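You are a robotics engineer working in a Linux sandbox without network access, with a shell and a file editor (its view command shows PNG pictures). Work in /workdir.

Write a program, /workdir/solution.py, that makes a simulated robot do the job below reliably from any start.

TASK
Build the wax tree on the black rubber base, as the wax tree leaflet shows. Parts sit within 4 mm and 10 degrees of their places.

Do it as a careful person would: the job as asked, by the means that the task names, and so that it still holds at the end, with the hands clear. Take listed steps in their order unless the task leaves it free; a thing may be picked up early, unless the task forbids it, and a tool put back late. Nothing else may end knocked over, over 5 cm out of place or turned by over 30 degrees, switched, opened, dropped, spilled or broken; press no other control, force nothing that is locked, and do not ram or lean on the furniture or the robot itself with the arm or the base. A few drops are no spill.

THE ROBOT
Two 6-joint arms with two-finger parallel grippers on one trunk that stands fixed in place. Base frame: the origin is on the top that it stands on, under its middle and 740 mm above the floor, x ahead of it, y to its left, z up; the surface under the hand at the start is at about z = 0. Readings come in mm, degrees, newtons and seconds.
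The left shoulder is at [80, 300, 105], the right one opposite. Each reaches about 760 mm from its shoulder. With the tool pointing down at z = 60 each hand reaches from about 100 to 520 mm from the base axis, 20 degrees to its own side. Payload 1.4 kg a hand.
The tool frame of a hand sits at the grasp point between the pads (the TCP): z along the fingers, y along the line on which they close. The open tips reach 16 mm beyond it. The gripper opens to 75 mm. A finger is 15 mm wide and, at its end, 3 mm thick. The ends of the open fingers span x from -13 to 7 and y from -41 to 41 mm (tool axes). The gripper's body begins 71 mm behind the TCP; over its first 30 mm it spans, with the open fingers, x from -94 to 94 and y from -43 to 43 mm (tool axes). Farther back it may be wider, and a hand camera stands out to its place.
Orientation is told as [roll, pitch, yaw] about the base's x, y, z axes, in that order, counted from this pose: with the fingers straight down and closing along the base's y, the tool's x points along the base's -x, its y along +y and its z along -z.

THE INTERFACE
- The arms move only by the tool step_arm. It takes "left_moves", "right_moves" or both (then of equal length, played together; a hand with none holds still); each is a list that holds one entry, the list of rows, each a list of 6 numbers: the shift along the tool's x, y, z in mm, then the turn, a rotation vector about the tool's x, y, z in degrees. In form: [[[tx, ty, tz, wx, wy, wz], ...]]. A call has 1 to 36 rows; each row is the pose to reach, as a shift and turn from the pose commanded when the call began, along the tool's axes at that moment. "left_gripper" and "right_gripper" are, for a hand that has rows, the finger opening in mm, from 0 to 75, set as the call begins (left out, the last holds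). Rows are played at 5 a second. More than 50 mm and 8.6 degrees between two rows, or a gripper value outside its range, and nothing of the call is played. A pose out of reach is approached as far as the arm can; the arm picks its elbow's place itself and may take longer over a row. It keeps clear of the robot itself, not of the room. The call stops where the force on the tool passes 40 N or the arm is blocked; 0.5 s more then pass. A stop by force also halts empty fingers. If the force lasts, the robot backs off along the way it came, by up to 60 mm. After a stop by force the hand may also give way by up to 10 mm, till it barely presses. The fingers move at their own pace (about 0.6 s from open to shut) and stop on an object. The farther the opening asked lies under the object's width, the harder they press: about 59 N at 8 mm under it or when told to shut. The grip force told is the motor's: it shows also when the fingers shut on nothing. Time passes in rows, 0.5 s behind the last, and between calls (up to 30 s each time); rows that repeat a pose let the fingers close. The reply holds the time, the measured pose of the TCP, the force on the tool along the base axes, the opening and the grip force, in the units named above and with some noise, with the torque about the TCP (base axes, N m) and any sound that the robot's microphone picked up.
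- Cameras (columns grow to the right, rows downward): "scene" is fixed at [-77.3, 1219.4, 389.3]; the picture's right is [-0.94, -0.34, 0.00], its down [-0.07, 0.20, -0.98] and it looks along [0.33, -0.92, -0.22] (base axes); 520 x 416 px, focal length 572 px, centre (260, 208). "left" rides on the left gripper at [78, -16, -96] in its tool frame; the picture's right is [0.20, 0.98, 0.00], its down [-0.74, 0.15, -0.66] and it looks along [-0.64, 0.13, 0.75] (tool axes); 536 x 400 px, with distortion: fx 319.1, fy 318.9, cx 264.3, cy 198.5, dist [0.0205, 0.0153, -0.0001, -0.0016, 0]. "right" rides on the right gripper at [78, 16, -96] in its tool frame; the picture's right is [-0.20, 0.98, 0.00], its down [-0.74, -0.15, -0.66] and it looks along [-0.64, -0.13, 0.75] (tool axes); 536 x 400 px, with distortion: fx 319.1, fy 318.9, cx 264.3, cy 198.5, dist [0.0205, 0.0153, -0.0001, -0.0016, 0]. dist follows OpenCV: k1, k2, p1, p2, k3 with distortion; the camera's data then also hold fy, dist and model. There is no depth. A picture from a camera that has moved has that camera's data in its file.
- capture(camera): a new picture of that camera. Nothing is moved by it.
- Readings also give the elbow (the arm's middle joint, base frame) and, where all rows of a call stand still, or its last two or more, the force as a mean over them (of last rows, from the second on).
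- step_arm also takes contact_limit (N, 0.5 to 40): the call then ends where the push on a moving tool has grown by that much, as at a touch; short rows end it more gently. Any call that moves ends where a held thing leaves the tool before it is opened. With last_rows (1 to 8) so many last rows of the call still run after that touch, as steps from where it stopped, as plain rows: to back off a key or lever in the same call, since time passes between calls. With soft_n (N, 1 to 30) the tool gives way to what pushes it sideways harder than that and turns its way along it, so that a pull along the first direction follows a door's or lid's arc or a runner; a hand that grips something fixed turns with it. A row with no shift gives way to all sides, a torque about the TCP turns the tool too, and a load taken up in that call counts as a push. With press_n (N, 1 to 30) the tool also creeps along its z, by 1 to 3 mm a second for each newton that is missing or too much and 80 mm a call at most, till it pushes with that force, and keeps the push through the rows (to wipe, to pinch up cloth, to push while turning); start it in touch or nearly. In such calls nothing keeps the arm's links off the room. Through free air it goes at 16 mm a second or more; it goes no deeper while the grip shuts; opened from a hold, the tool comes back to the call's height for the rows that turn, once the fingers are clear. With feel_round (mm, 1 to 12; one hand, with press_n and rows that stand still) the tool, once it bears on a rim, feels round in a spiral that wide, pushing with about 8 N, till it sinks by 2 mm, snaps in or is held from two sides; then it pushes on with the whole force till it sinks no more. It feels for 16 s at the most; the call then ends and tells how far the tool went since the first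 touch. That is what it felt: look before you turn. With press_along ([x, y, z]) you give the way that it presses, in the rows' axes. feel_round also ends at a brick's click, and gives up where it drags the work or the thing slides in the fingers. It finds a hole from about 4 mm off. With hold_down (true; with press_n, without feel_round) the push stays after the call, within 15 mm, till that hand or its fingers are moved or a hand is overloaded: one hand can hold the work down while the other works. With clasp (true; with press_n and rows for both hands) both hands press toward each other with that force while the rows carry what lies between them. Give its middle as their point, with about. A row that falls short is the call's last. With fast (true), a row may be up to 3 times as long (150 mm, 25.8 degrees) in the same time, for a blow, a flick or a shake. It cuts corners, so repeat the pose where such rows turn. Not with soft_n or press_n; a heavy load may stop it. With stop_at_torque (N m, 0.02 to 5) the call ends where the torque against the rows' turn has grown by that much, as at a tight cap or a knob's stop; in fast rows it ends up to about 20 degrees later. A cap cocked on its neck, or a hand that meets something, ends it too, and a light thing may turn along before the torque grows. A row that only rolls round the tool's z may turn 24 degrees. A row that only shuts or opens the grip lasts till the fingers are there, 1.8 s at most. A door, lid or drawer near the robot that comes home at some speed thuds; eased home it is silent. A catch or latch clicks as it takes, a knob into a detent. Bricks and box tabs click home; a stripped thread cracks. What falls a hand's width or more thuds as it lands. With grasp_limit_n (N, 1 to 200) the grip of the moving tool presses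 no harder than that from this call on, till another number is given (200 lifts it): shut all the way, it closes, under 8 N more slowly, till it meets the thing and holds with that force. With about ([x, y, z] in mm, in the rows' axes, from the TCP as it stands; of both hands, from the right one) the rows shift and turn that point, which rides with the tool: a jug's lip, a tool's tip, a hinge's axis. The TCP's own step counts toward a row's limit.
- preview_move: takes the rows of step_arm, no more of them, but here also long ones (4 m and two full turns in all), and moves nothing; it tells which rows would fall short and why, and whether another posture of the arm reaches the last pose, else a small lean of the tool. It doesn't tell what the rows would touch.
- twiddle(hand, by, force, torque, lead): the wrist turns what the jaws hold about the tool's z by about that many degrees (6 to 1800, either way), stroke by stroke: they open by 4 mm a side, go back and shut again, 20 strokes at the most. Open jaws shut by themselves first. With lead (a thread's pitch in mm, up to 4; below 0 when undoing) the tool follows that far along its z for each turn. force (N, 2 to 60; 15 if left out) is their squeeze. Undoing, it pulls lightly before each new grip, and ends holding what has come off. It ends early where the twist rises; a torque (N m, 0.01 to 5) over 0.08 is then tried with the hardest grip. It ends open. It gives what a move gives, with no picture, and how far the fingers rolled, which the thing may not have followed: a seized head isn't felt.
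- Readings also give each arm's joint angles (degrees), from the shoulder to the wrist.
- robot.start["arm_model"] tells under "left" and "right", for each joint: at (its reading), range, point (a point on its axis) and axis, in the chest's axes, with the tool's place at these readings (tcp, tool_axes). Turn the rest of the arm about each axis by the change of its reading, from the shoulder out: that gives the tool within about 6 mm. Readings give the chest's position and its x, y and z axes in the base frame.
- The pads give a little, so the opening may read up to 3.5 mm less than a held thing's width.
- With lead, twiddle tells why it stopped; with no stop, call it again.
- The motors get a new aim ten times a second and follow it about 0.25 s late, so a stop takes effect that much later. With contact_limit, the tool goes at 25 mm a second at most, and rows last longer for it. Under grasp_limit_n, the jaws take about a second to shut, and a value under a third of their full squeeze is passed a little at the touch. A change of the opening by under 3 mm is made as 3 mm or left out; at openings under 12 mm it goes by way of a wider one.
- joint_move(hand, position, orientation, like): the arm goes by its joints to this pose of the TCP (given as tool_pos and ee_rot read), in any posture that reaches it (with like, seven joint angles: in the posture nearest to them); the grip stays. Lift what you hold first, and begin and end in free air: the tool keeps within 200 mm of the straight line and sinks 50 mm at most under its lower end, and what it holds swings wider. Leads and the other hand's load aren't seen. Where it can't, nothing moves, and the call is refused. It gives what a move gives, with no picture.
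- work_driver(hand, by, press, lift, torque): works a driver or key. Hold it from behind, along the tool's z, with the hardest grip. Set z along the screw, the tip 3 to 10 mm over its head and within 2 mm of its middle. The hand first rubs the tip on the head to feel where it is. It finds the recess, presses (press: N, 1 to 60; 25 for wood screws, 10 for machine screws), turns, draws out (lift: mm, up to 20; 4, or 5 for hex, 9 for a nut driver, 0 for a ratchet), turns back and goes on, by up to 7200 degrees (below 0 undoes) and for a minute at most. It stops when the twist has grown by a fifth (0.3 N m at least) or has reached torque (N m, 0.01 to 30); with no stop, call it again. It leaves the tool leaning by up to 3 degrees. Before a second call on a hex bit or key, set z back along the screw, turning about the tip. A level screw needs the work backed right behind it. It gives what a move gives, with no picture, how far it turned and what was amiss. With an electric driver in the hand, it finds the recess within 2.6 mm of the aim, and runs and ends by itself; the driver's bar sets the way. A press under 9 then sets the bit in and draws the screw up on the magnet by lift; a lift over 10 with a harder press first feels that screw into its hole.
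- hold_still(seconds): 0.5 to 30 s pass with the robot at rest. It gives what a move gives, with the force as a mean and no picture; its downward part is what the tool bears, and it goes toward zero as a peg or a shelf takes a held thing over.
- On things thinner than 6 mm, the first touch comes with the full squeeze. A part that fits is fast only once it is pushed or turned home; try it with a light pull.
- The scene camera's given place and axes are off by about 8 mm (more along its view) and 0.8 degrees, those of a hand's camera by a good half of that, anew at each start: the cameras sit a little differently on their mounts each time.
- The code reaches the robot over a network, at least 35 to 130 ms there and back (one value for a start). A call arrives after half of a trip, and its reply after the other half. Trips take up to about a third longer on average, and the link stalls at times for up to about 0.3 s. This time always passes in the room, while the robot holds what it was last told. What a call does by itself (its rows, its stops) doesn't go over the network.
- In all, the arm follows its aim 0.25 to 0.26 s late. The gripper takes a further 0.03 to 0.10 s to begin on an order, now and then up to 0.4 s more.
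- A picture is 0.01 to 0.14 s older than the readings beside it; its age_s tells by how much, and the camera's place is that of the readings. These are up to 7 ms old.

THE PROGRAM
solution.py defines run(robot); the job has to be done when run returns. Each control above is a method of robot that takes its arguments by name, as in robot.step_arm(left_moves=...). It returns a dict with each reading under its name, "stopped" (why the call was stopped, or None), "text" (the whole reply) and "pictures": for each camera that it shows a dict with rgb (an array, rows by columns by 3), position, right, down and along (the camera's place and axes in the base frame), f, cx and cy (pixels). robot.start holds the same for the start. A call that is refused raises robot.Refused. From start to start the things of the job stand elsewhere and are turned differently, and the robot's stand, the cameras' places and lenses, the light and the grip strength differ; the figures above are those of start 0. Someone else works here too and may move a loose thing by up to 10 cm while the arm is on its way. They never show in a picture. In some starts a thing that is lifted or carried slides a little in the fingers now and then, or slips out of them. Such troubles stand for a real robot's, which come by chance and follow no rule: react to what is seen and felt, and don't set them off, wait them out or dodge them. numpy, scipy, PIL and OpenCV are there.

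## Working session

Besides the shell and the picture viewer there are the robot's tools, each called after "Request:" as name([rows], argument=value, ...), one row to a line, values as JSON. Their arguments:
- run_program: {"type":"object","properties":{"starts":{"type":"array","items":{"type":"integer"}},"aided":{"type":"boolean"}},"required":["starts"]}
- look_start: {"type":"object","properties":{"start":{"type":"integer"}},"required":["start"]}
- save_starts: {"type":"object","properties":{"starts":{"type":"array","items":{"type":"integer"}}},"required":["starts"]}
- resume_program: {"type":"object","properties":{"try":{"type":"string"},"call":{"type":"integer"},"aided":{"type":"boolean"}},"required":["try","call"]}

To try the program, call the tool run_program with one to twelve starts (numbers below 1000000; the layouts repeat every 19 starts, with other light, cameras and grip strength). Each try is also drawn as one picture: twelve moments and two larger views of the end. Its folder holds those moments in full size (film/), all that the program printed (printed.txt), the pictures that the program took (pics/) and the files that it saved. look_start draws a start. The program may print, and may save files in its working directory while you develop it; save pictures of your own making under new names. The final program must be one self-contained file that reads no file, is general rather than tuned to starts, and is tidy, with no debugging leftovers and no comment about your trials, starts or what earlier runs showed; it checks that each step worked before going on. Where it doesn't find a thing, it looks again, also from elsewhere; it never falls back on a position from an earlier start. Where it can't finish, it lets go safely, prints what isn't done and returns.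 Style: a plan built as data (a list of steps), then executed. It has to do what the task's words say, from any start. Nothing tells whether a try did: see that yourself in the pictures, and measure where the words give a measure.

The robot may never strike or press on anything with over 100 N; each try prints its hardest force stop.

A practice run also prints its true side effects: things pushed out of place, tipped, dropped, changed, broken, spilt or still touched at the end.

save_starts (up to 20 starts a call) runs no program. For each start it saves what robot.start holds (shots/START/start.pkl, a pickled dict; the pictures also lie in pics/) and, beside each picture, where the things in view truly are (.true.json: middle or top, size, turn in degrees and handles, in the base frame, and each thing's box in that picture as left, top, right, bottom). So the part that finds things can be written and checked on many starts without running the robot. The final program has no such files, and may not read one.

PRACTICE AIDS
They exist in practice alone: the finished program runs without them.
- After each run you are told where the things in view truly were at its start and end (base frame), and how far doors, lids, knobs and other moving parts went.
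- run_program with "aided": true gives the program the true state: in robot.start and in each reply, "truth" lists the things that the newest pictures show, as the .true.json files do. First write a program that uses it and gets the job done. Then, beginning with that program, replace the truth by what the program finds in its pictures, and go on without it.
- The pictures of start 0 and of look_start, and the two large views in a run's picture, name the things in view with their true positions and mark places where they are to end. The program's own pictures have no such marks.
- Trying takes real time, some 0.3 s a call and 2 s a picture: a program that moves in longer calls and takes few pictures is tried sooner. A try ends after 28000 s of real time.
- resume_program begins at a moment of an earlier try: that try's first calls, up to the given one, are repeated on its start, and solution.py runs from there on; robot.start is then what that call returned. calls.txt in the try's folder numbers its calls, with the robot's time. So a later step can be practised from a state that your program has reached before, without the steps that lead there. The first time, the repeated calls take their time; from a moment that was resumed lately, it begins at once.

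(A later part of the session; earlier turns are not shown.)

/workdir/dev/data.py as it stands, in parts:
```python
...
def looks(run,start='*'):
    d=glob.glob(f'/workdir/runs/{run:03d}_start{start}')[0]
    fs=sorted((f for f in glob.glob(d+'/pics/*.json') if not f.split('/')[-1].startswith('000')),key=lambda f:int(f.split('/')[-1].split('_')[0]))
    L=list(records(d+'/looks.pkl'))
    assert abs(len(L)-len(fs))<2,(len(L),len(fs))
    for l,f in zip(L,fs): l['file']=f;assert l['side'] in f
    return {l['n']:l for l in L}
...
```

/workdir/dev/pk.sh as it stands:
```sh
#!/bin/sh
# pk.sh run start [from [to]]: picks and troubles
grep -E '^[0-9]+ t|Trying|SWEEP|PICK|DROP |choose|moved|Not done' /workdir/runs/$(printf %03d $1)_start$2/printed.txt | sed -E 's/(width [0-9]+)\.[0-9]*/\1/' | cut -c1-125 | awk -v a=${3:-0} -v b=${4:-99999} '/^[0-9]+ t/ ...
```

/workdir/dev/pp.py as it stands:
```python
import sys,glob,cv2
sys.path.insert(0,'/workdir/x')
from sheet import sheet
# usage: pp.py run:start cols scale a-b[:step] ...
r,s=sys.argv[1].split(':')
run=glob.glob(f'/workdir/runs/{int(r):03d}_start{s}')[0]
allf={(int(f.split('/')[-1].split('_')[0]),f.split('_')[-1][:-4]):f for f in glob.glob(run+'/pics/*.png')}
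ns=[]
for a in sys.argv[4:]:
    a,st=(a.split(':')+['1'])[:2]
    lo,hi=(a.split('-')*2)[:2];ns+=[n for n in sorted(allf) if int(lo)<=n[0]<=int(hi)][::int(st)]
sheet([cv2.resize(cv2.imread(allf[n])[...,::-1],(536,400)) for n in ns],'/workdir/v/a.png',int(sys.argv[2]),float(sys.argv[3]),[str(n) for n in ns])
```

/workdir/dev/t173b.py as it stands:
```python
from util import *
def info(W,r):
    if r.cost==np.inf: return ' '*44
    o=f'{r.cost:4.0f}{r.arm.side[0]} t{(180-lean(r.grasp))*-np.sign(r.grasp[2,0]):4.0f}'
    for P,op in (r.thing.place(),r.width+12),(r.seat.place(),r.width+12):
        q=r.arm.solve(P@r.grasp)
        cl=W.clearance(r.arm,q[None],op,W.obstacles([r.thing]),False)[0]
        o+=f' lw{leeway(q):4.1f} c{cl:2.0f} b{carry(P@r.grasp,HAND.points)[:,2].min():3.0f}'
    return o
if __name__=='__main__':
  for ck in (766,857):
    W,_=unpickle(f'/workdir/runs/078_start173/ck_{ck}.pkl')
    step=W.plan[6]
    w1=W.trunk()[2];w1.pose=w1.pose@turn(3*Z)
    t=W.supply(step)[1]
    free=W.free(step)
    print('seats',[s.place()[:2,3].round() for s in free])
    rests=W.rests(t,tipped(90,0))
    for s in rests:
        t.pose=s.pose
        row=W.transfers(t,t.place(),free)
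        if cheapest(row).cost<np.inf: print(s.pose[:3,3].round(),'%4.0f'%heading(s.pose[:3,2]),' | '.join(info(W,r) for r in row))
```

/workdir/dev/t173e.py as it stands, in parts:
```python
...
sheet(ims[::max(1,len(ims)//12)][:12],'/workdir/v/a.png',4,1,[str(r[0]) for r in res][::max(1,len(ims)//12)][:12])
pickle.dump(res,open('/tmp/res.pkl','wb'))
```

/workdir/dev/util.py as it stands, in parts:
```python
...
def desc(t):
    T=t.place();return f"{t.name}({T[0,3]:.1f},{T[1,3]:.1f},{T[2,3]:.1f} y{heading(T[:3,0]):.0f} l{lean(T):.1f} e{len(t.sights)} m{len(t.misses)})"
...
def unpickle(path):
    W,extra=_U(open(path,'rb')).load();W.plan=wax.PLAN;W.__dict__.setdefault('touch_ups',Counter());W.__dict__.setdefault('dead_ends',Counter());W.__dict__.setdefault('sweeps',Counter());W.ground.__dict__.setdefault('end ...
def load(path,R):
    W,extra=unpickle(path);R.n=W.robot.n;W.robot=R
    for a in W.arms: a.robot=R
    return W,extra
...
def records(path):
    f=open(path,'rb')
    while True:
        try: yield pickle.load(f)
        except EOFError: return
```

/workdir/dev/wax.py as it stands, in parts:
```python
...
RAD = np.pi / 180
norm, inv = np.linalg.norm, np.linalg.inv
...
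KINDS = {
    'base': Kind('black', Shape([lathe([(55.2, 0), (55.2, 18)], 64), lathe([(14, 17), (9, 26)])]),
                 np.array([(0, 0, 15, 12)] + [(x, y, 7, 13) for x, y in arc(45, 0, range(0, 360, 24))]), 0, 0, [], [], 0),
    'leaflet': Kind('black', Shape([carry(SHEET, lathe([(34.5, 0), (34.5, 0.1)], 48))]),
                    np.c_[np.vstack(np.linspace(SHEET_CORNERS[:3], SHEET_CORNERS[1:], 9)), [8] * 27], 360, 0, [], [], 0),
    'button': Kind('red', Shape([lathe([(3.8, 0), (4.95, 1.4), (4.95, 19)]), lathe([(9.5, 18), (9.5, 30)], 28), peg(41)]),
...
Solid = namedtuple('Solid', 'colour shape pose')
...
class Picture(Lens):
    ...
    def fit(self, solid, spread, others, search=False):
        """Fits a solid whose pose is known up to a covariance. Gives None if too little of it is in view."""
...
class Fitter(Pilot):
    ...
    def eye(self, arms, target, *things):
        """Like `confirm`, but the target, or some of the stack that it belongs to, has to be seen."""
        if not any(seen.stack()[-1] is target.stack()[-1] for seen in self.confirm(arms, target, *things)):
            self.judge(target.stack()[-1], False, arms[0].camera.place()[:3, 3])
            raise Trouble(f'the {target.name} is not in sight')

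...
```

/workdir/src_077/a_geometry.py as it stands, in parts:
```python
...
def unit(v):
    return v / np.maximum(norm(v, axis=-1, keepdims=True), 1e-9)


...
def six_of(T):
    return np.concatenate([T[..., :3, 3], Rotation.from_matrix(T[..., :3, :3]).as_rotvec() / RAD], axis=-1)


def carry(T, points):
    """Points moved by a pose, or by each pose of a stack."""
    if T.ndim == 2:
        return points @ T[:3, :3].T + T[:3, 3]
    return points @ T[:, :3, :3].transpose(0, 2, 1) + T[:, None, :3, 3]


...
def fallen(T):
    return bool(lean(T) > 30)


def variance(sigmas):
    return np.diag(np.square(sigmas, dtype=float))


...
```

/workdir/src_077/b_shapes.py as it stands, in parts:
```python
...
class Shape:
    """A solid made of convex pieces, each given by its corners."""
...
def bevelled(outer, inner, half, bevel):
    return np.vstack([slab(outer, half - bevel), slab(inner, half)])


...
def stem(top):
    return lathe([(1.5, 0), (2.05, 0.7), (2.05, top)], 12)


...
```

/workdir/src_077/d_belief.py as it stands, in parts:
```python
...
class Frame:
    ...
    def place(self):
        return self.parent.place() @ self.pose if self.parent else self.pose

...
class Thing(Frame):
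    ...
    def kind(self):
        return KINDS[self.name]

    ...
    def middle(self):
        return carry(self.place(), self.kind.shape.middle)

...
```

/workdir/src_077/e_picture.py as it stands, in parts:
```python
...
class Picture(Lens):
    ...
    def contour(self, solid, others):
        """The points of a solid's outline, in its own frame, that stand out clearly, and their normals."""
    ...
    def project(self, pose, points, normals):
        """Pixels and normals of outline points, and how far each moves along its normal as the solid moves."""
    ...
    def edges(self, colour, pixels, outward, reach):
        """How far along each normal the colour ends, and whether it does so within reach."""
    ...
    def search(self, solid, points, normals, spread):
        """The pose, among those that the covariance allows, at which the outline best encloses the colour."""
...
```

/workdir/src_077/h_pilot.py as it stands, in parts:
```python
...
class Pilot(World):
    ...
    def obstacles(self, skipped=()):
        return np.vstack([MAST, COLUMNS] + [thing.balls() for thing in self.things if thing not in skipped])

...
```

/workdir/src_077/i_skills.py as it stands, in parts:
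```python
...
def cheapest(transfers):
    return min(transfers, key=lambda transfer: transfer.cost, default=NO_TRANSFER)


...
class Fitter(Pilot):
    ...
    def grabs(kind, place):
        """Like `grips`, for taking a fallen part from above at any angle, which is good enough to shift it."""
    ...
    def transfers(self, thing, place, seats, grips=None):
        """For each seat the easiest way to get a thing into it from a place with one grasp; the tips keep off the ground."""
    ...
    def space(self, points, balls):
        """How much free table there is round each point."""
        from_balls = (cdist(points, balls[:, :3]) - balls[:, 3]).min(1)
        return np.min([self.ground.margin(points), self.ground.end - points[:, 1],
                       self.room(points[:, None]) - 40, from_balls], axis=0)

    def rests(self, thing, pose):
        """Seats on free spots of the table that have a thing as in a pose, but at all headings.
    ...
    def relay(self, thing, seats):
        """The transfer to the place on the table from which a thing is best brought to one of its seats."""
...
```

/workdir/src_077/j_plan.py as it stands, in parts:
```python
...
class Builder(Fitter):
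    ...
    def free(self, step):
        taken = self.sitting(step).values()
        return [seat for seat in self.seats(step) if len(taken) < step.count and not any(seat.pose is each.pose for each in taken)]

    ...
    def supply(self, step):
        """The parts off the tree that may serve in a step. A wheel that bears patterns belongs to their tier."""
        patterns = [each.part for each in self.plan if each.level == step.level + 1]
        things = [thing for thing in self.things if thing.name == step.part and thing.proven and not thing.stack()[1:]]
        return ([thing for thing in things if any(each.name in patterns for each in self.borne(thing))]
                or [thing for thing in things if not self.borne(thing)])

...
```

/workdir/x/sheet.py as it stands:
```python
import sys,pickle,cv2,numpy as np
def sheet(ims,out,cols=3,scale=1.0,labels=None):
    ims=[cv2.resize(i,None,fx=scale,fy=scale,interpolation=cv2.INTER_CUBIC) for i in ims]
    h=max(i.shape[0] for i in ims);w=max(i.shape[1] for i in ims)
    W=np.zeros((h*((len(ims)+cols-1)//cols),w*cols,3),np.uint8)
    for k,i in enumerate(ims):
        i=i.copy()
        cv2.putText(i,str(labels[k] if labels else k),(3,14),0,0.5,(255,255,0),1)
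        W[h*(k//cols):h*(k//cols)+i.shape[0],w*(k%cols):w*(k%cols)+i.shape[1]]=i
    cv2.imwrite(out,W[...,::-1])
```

View /workdir/v/a.png

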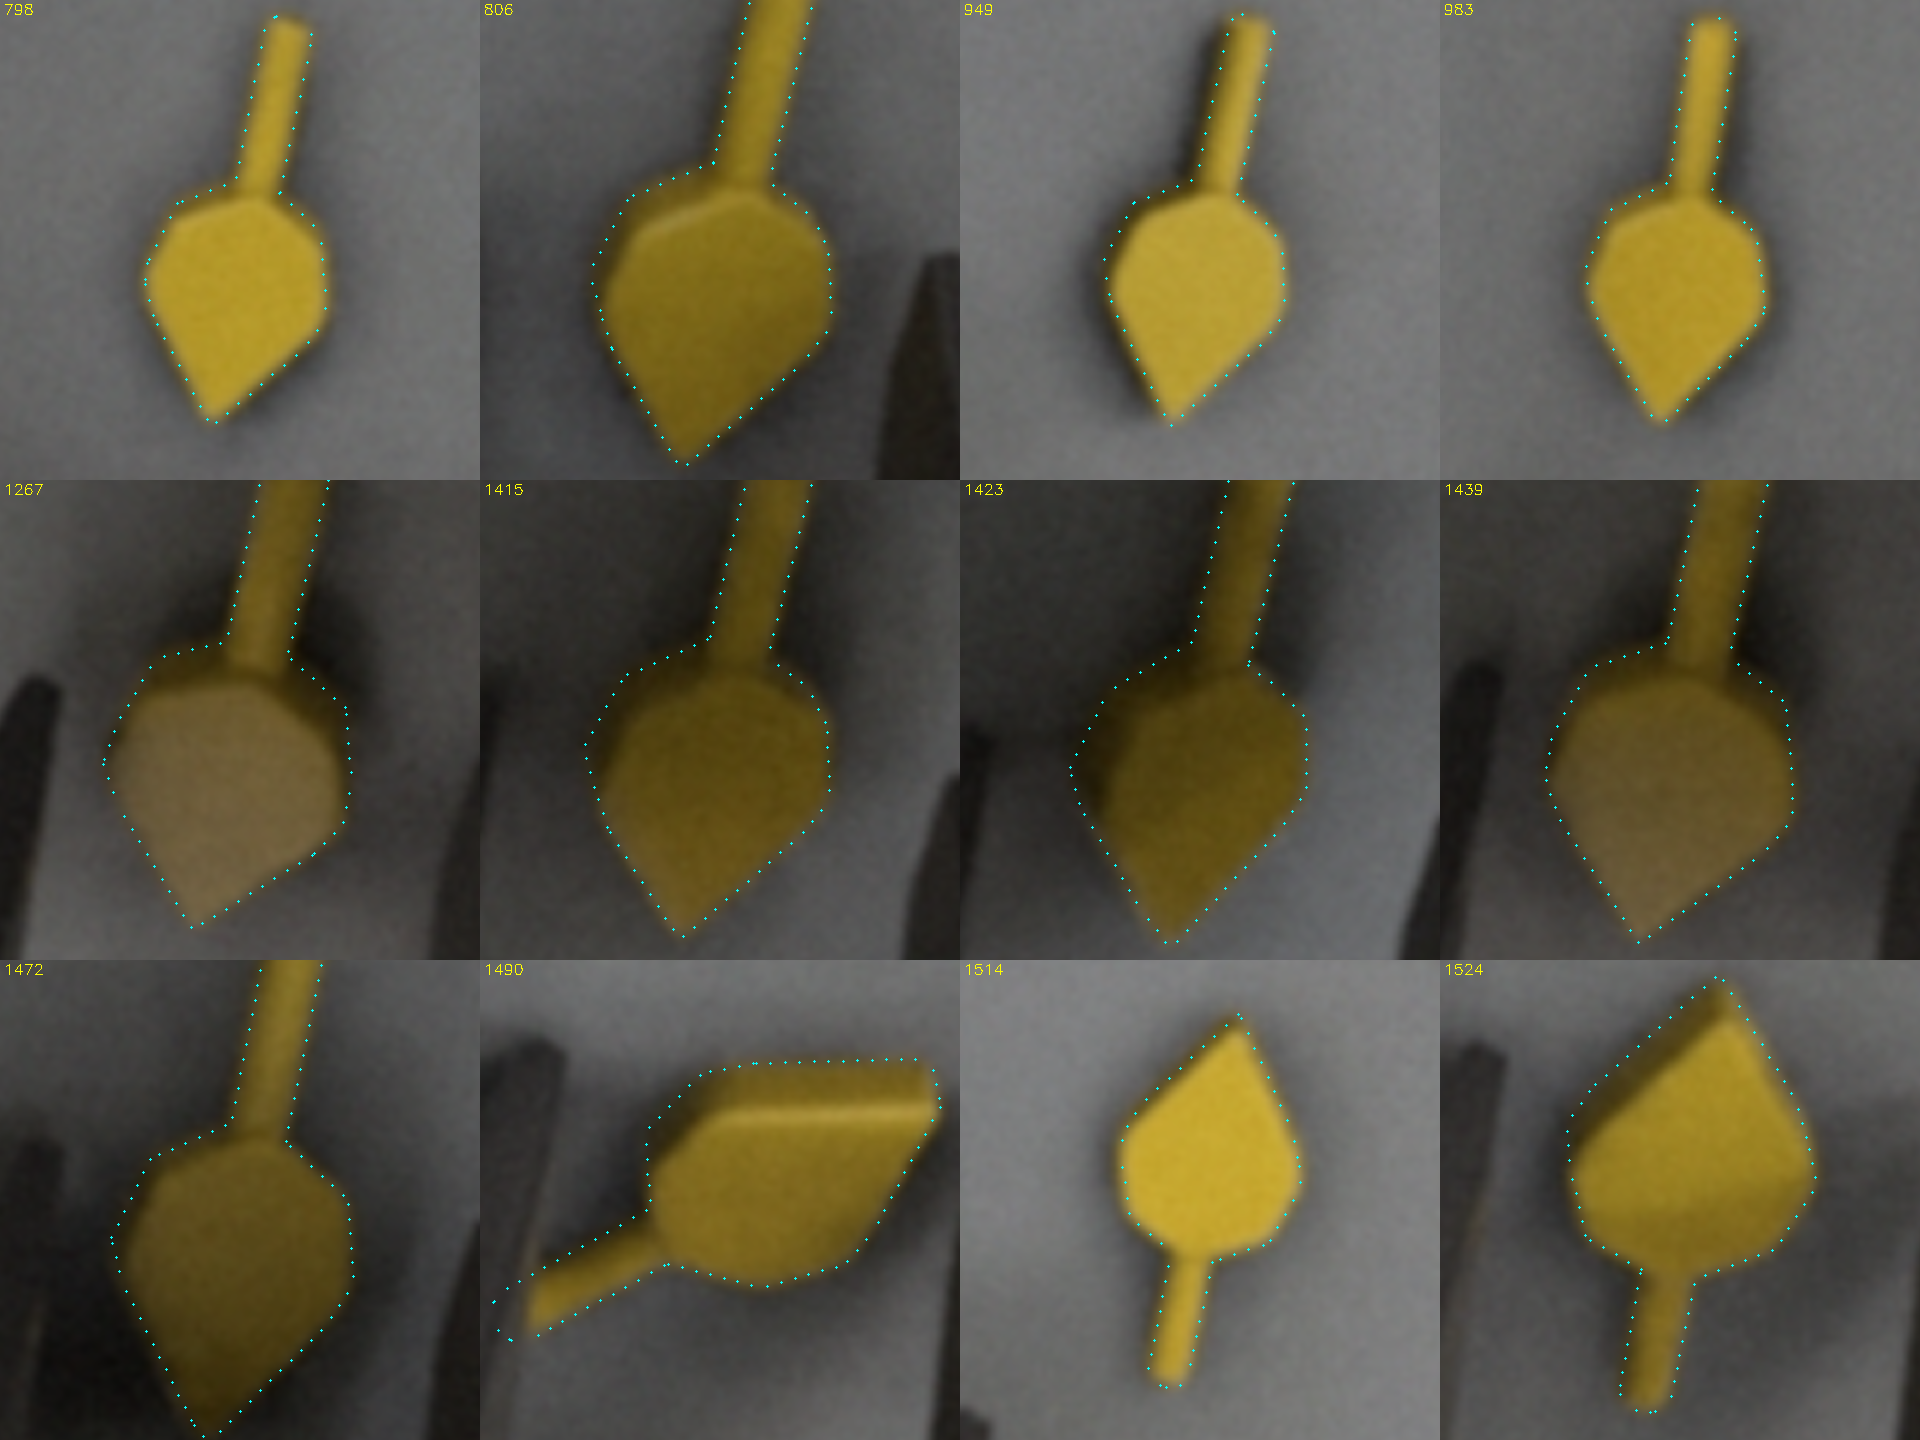

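```bash
cd /workdir && cat > dev/t173f.py <<'EOF'
from util import *
res=pickle.load(open('/tmp/res.pkl','rb'))
res=[r for r in res if not 1480<r[0]<1500]
def shape(p):
    side=[(p[0],p[1]),(p[2],p[3])]
    polygon=np.array([(0,p[4]),(0,p[5])]+side+[(-x,z) for x,z in side])
    return Shape([stem(16.2),bevelled(polygon,polygon-p[6]*unit(polygon-[0,24]),2.93,p[6])])
def resid(S,poses,fixed=None):
    out=[]
    for r,P in zip(res,poses):
        pic=r[1]
        f=pic.fit(Solid('yellow',S,P),variance([2,2,2,.3,4,.3]),[],False)
        pts,nr=pic.contour(Solid('yellow',S,f.pose),[]);px,ow,_=pic.project(f.pose,pts,nr);off,fd=pic.edges('yellow',px,ow,2)
        out.append(np.mean(np.minimum(off**2,1.5)[fd]))
    return np.mean(out)**.5
def rolls(S):
    o=[]
    for r in res:
        P=r[2]
        for k in range(3): P=r[1].fit(Solid('yellow',S,P),variance([2,2,2,3,4,8]),[],False).pose
        o.append(six_of(inv(r[2])@P)[5])
    return np.array(o)
poses=[r[2] for r in res]
print('old',resid(KINDS['drop'].shape,poses),rolls(KINDS['drop'].shape).round())
from scipy.optimize import minimize
p=np.array([7,18.3,8.5,26,14.2,37.9,.5])
print(resid(shape(p),poses))
for it in range(4):
    for i in range(7):
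        d=np.eye(7)[i]*(.3 if it<2 else .15)
        a,b,c=(resid(shape(p+k*d),poses)**2 for k in(-1,0,1))
        p=p+d*np.clip((a-c)/2/max(a+c-2*b,1e-5),-1.5,1.5);p[6]=max(p[6],.35)
    print(p,resid(shape(p),poses))
print(rolls(shape(p)).round())
EOF
cd dev; OMP_NUM_THREADS=1 python t173f.py; cat > t173g.py <<'EOF'
from util import *
import glob,collections
D=collections.defaultdict(list)
for f in sorted(glob.glob('/workdir/runs/0[5-7]*/looks.pkl')):
    d=collections.defaultdict(list)
    try:
      for e in records(f):
        if e['tools'][e['side']=='right'][1]<25: continue
        for name,P,v,m in e['things']:
            Pw=e['cam']@P
            if v and fallen(Pw) and norm(P[:3,3])<200 and carry(Pw,20*Z)[2]<(7 if name!='star' else 13) and name not in('button','wheel'): d[name].append(abs(np.arcsin(Pw[2,0])/RAD))
    except Exception as x: pass
    for k in d: D[k].append(f"{f.split('/')[-2].replace('_start',':')} {np.median(d[k]):.0f}/{max(d[k]):.0f}")
for k in D: print(k,', '.join(D[k]))
EOF
python t173g.py
```

```text
old 0.4813010427286691 [  5.  -3.  -1.   0.   5.   5.   6.  -3.   2.   3.   1.   0.  -4.  -1.  -2.   1.  -2. -10.  -2.   1.   3.   5.   9.   4.   4.   3.   5.   3.   4.  -1.   4.   9.   2. -14.  -8.  -6.   0.  -0.  -1.
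  -1.  -1.   1.  -9.  -2.  -5.]
0.5044851505838884
[ 6.98 18.4   8.39 25.55 13.87 37.9   0.37] 0.48155722135414875
[ 6.97 18.62  8.45 25.38 13.85 37.96  0.35] 0.4767009547781079
[ 7.1  18.6   8.48 25.34 13.9  37.74  0.35] 0.47239024432685606
[ 7.08 18.55  8.45 25.31 13.9  37.85  0.35] 0.4717857168937479
[ -5.  -2.   0.   3.   4.   5.  -3.  -1.  22.   5.   1.   0.  -1.  -0.   3.  -1.  -2. -11.   1.   1.   4.   5.   7.   4.   3.   3.  -9.   5.   6.  -1.   6.  10.   6.  17.  -6.  -7.  -0.  -1.  -3.
  -3.  -3.   1.  -6.  -0.  -4.]
ring 051:100 1/1, 051:103 0/2, 051:104 0/0, 051:105 2/3, 051:106 0/2, 051:99 0/2, 054:99 1/3, 058:108 1/3, 059:110 1/2, 059:111 0/1, 059:112 2/4, 059:114 0/0, 059:117 1/5, 059:119 0/5, 059:121 4/4, 060:110 0/0, 061:115 0/1, 063:110 88/89, 064:115 0/1, 067:122 3/3, 067:125 0/1, 067:126 3/3, 067:129 0/1, 067:132 0/1, 069:125 0/1, 070:138 2/5, 074:156 1/1, 075:156 3/4, 076:160 0/0, 076:161 1/2, 076:162 2/3, 076:166 0/1, 076:169 3/3
crescent 051:100 1/2, 051:102 2/2, 051:105 1/3, 051:107 2/2, 051:108 1/3, 051:109 1/3, 051:98 2/3, 059:111 3/3, 059:113 3/4, 059:116 1/1, 059:120 2/4, 059:121 1/1, 062:116 0/1, 067:125 2/2, 067:126 1/2, 067:130 1/4, 067:132 0/1, 067:133 0/1, 070:135 1/2, 070:136 1/1, 070:138 9/17, 070:139 1/1, 070:142 0/2, 070:143 1/8, 070:145 1/2, 076:166 3/3
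drop 051:101 1/3, 051:104 1/2, 051:106 1/1, 051:109 4/70, 051:98 2/16, 052:101 3/9, 055:98 0/1, 056:107 11/11, 057:109 7/70, 059:111 7/14, 059:112 1/1, 059:113 0/3, 059:114 3/21, 059:116 1/10, 059:117 1/2, 059:118 8/8, 059:120 1/4, 059:121 4/20, 067:124 2/3, 067:126 1/2, 067:128 1/25, 067:131 9/9, 067:132 3/19, 070:134 3/85, 070:140 0/1, 070:141 9/10, 070:142 2/11, 076:161 16/21, 076:167 3/4, 079:173 11/23
star 051:107 8/16, 056:107 8/8, 059:110 14/19, 059:111 9/10, 059:112 9/12, 059:117 8/9, 059:120 9/9, 067:123 9/19, 067:129 8/8, 067:130 8/9, 068:125 7/7, 070:142 8/9, 076:158 9/10, 076:166 10/12, 076:167 6/7
```

```bash
cd /workdir && cat > dev/t173h.py <<'EOF'
import glob,re,numpy as np
A=[]
for f in sorted(glob.glob('/workdir/runs/0[5-7]*/printed.txt')):
    last=''
    for l in open(f):
        if l.startswith('PICK'): last=l
        if l.startswith('in hand') and re.search(r' l[0-4]\.\d e',last) and 'width 6' in last: A.append([float(x) for x in l[9:].strip(']\n').split()])
A=np.array(A);print(len(A),A.mean(0).round(2),A.std(0).round(2),np.percentile(np.abs(A),[95,99,100],axis=0).round(1))
EOF
python dev/t173h.py; grep -n joint_move runs/077_start180/calls.txt; python dev/pp.py 77:180 8 0.4 40-420:5
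```

```text
928 [ 0.04 -0.03  0.05 -0.11 -1.18  0.18] [0.61 0.25 0.82 0.64 1.09 1.15] [[ 1.2  0.4  1.4  1.3  2.7  2.2]
 [ 1.6  0.8  2.   2.   4.4  4.1]
 [ 5.8  1.5 10.1  3.1 13.2  6. ]]
1:1 0.8 s joint_move
3:3 1.9 s joint_move
45:45 106.7 s joint_move
47:47 109.6 s joint_move
49:49 110.6 s joint_move
```

View /workdir/v/a.png

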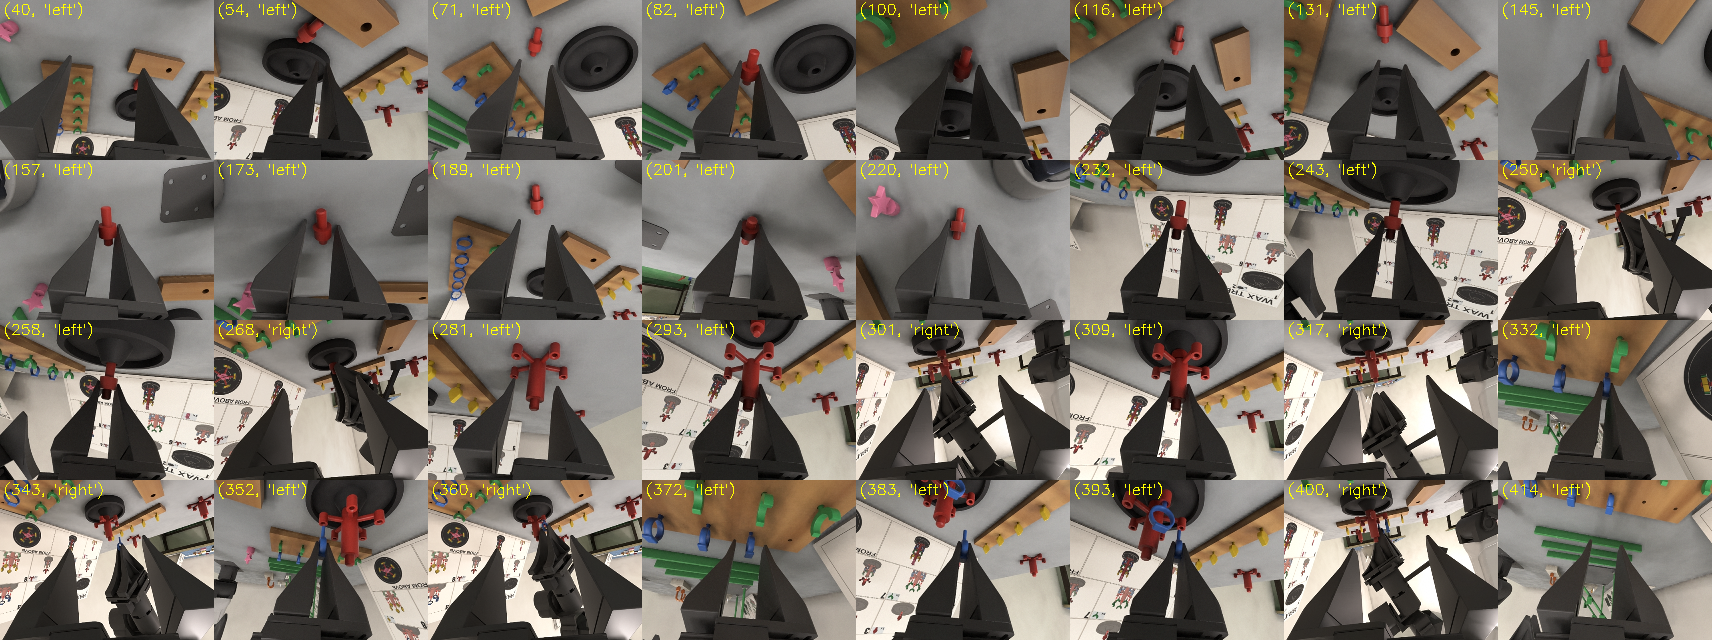

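```bash
cd /workdir && for d in runs/0[4-7]*; do s=${d##*start}; if [ $((s%19)) = 9 ] && grep -q PICK $d/printed.txt; then r=${d#runs/0}; r=${r%%_*}; echo == $d; sh dev/pk.sh $r $s | grep -E "button|SWEEP|short" | head -9; fi; done; echo; grep -h "^PICK" runs/0[5-7]*/printed.txt | grep -E "l(8|9|10|11|12)[0-9]\.[0-9]" | awk '{print substr($4,1,4)}' | sort | uniq -c; for f in shots/*/; do python - "$f" <<'EOF'
import sys,glob,json
o=set()
for f in glob.glob(sys.argv[1]+'**/*.true.json',recursive=True):
    d=json.load(open(f)); d=d['things'] if isinstance(d,dict) and 'things' in d else d
    for t in d:
        c=t.get('centre') or t.get('middle')
        if ('button' in t['name'] and c[2]<15) or ('star pattern' in t['name'] and c[2]<18) or ('runner wheel' in t['name'] and abs(c[2]-29)>2): o.add((t['name'],tuple(round(x) for x in c)))
if o: print(sys.argv[1],o)
EOF
done
```

```text
== runs/041_start66
PICK 66 left button(250.3,246.3,9.4 y76 l90.7 e4 m0) width 21 tilt 105 68 relay
PICK 86 left button(366.9,474.8,9.4 y-163 l90.2 e8 m0) width 19 tilt 50 50 0.2
== runs/043_start66
== runs/047_start85
PICK 43 left button(251.6,245.0,9.9 y75 l90.5 e5 m0) width 22 tilt 103 52 relay
PICK 64 left button(304.1,186.2,9.6 y-75 l90.5 e9 m0) width 19 tilt 53 53 0.3
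== runs/051_start104
PICK 37 left button(251.4,245.9,9.4 y76 l90.0 e5 m0) width 22 tilt 103 50 relay
PICK 58 left button(80.3,582.2,9.8 y105 l90.4 e9 m0) width 19 tilt 51 42 0.1
== runs/067_start123
PICK 56 left button(251.4,246.5,9.2 y76 l91.1 e5 m0) width 22 tilt 104 58 relay
PICK 77 left button(291.2,630.3,8.4 y25 l88.4 e6 m0) width 19 tilt 50 37 0.1
1297    !! SWEEP 1297 star(207.7,25.9,20.6 y-10 l116.8 e2 m0) (-38, 'left', array([230.,  73.,  16.]), array([187.,  -2.,  16.]),  
== runs/070_start142
PICK 54 left button(249.3,243.2,9.7 y76 l90.0 e2 m0) width 22 tilt 103 58 relay
PICK 75 left button(303.3,182.1,9.7 y-74 l90.7 e5 m0) width 19 tilt 50 51 0.1
1087    !! SWEEP 1087 drop(359.9,312.6,2.6 y-43 l73.5 e2 m0) (-35, 'left', array([362., 335.,  18.]), array([282., 335.,  18.]), 2 
1103    !! SWEEP 1103 drop(343.6,312.6,1.4 y-95 l87.5 e2 m0) (30, 'left', array([337., 331.,  17.]), array([263., 289.,  17.]), 20 
1119    !! SWEEP 1119 drop(298.4,287.4,3.1 y-57 l83.7 e2 m0) (-28, 'left', array([268., 254.,  18.]), array([288., 331.,  18.]), 2 
== runs/076_start161
38    !! SWEEP 38 button(250.6,245.7,9.7 y76 l90.3 e5 m0) (-33, 'left', array([267., 256.,  17.]), array([288., 177.,  17.]), 20 
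PICK 53 left button(263.4,193.0,10.4 y29 l91.9 e2 m0) width 21 tilt 92 248 relay
PICK 74 left button(283.5,159.3,9.5 y179 l93.1 e4 m0) width 18 tilt -93 347 relay
PICK 95 left button(187.6,83.6,10.1 y-90 l89.9 e4 m0) width 18 tilt -90 142 relay
PICK 118 left button(370.5,478.9,9.3 y-150 l89.5 e4 m0) width 19 tilt 51 39 0.1

     10 butt
     68 cres
    159 drop
    219 ring
     34 star
     27 whee
shots/9/ {('wax sprue button', (271, 239, 9))}
```

```bash
cd /workdir && cat > dev/t180.py <<'EOF'
from t173b import *
for run,ck in ('070_start142',54),('067_start123',56),('076_start161',38),('076_start161',53),('076_start161',74),('076_start161',95):
    W,_=unpickle(f'/workdir/runs/{run}/ck_{ck}.pkl')
    step=W.plan[0];t=W.supply(step)[0]
    print(run,ck,desc(t),'space %.0f'%W.space(t.middle()[None],W.obstacles([t]))[0],'direct',info(W,cheapest(W.transfers(t,t.place(),W.free(step)))),'relay %.0f'%W.relay(t,W.free(step)).cost)
    R=W.rests(t,t.place());F=W.transfers(t,t.place(),R,W.grabs(t.kind,t.place()))
    for i in range(0,len(R),12):
        print('   ',carry(R[i].pose,t.kind.shape.middle).round(),' '.join('%4.0f/%-4.0f'%(f.cost,cheapest(W.transfers(t,s.pose,W.free(step))).cost) for f,s in zip(F[i:i+12],R[i:i+12])))
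    import matplotlib
EOF
sed -i '$d' dev/t180.py; cat >> dev/t180.py <<'EOF'
    G=W.ground;ims=globals().setdefault('ims',[]);ims.append(cv2.resize(np.dstack([np.uint8(G.bare.reshape(len(G.XS),-1)*255)]*3)[::-1,::-1],None,fx=2,fy=2))
sheet(ims,'/workdir/v/a.png',3,1)
EOF
cd dev; OMP_NUM_THREADS=1 python t180.py
```

```text
070_start142 54 button(249.3,243.2,9.7 y76 l90.0 e2 m0) space -4 direct                                              relay 62
    [168. 108.  10.]    9/inf     9/inf    22/106    61/106    54/inf    25/inf    10/108     9/inf     9/inf    10/inf    11/inf     9/inf 
    [360. 492.  10.]   10/inf    10/inf    10/inf    10/inf    11/54     24/166    79/inf    80/inf    21/inf    12/inf    10/inf    10/inf 
    [ 156. -100.   10.]   12/173    14/109    49/inf    53/inf    53/inf    21/inf    13/inf    12/201    12/inf    12/inf    13/143    12/404 
    [284. 176.  10.]    9/inf     9/inf     9/inf    22/inf    47/inf    78/inf    26/inf    11/52      9/inf     9/inf     9/inf    10/inf 
    [164. 376.  10.]   68/inf   inf/inf    93/inf    25/inf    15/inf    25/inf    47/inf   130/inf    34/inf    15/inf    13/inf    12/inf 
    [320. -20.  10.]   12/inf    12/inf    17/inf    50/inf    56/inf    87/inf    17/inf    12/inf    12/293    12/inf    12/716    12/424 
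067_start123 56 button(251.4,246.5,9.2 y76 l91.1 e5 m0) space -8 direct                                              relay 79
    [168. 136.  10.]   10/inf    10/inf    20/148    48/145    63/inf    21/inf    12/154    10/inf    10/inf    12/inf    15/inf    11/inf 
    [164. -92.  10.]   14/inf    15/147    53/166    44/121    49/121    19/inf    14/inf    13/125    13/inf    13/inf    14/inf    13/inf 
    [324. -12.  10.]   13/inf    13/inf    18/inf    46/inf    58/inf   126/125    18/inf    13/154    13/inf    13/inf    13/inf    13/inf 
    [284. 180.  10.]   10/inf    10/inf    10/inf    23/147    56/125   116/inf    20/inf    12/119    10/123    10/inf    10/inf    11/inf 
    [124.  44.  10.]   65/inf   620/inf    57/143    54/120    54/201    29/inf    14/inf    26/inf    12/inf    11/inf    10/inf    12/inf 
    [288. 332.  10.]   12/inf    11/inf    10/inf    10/inf    20/inf    56/120   116/inf    17/inf    13/125    10/120    10/inf    11/inf 
076_start161 38 button(250.6,245.7,9.7 y76 l90.3 e5 m0) space -8 direct                                              relay 91
    [360. 496.  10.]   10/inf    10/inf    10/inf    10/inf    11/89     24/74     67/289    85/148    16/inf    12/118    10/114    10/inf 
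    [180.  72.  10.]    9/inf    10/inf    26/113    46/127    60/334    17/inf    10/127     9/inf     9/inf    10/inf     9/inf     9/inf 
    [280. 180.  10.]    9/inf     9/inf     9/inf    21/127    44/116    83/inf    16/inf    10/81      9/120     9/inf    10/inf    10/inf 
    [324. -12.  10.]   12/inf    12/inf    17/inf    46/inf    71/inf    93/124    16/inf    12/236    12/130    12/inf    12/659    12/305 
    [284. 332.  10.]   11/inf     9/inf     9/inf     9/inf    18/inf    43/113    82/inf    15/inf    11/127     9/113     9/inf    10/inf 
    [168. 376.  10.]   47/inf   inf/inf    25/inf    20/inf    16/inf    24/inf    44/inf    88/inf    23/inf    13/inf    12/inf    11/inf 
076_start161 53 button(263.4,193.0,10.4 y29 l91.9 e2 m0) space 42 direct                                              relay 248
    [360. 496.  10.]    6/250     6/inf     6/inf     6/inf     6/inf     6/inf     6/247     6/244    10/inf    10/inf    10/inf     7/244 
    [180.  72.  10.]    5/inf     5/inf     5/inf     5/inf     5/301     9/302     9/inf     9/302     8/inf     5/inf     5/inf     5/inf 
    [324. -12.  10.]    7/inf     7/inf     8/inf     8/inf     8/inf    11/inf    12/inf    13/245    10/inf     8/246     8/inf     7/inf 
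    [284. 180.  10.]    5/inf     5/inf     5/inf     5/inf     5/inf     5/243     9/302     9/inf     9/302     5/301     5/inf     5/inf 
    [172. 356.  10.]   11/inf    10/inf    16/inf    28/inf    11/inf    10/inf     9/inf    12/inf    22/inf    30/inf    18/inf    10/inf 
    [284. 332.  10.]    4/inf     4/inf     5/inf     5/inf     5/inf     4/inf     5/inf     8/244     9/inf     9/inf     5/302     5/267 
076_start161 74 button(283.5,159.3,9.5 y179 l93.1 e4 m0) space 44 direct                                              relay 302
    [168.  84.  10.]    3/inf     3/inf     3/inf     2/inf     3/inf     5/inf     5/inf     5/inf     5/inf     5/inf     4/inf     5/inf 
    [360. 496.  10.]    7/inf     4/inf     4/inf     4/inf     4/inf     4/inf     4/inf     4/inf     7/inf     7/inf     7/inf     7/inf 
    [284. 180.  10.]    3/inf     3/inf     3/inf     3/inf     3/inf     3/inf     5/inf     5/inf     5/inf     5/inf     5/inf     3/inf 
    [320. -16.  10.]    6/inf     7/inf     6/inf     6/inf     6/inf     7/inf     9/inf    10/inf    10/inf     9/inf     6/inf     6/inf 
    [164. 376.  10.]    9/inf     6/inf     7/inf     8/inf    29/inf    22/inf     7/inf     6/inf     9/inf    12/inf    12/inf    15/inf 
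    [284. 332.  10.]    3/inf     2/inf     3/inf     3/inf     3/inf     2/inf     3/inf     4/inf     5/inf     5/inf     5/inf     5/inf 
076_start161 95 button(187.6,83.6,10.1 y-90 l89.9 e4 m0) space 80 direct                                              relay 52
    [168.  92.   9.]    2/inf     2/inf     5/inf     8/inf     8/inf     7/inf     7/inf     3/141     4/97      3/136     3/inf     3/135 
    [360. 496.   9.]    4/inf     4/inf     4/inf     4/112     4/119     7/inf     8/inf     8/inf     8/inf     7/inf     4/48      4/112 
    [320. -16.   9.]    6/inf     6/114     7/inf     8/inf     8/640     8/243    10/inf     6/inf     6/inf     6/inf     7/inf     6/113 
    [148. -68.   9.]    7/inf     5/123     6/inf     6/inf     7/272     9/284     9/106     5/136     5/217     5/118     5/inf     7/inf 
    [276. 180.   9.]    3/114     2/111     2/209     5/inf     8/inf     8/inf     7/inf     5/inf     2/inf     2/111     3/135     3/inf 
    [164. 376.   9.]    9/inf    17/inf     9/inf     8/inf     6/103    10/inf    11/inf    28/inf    25/inf    10/inf     7/inf     9/inf 
```

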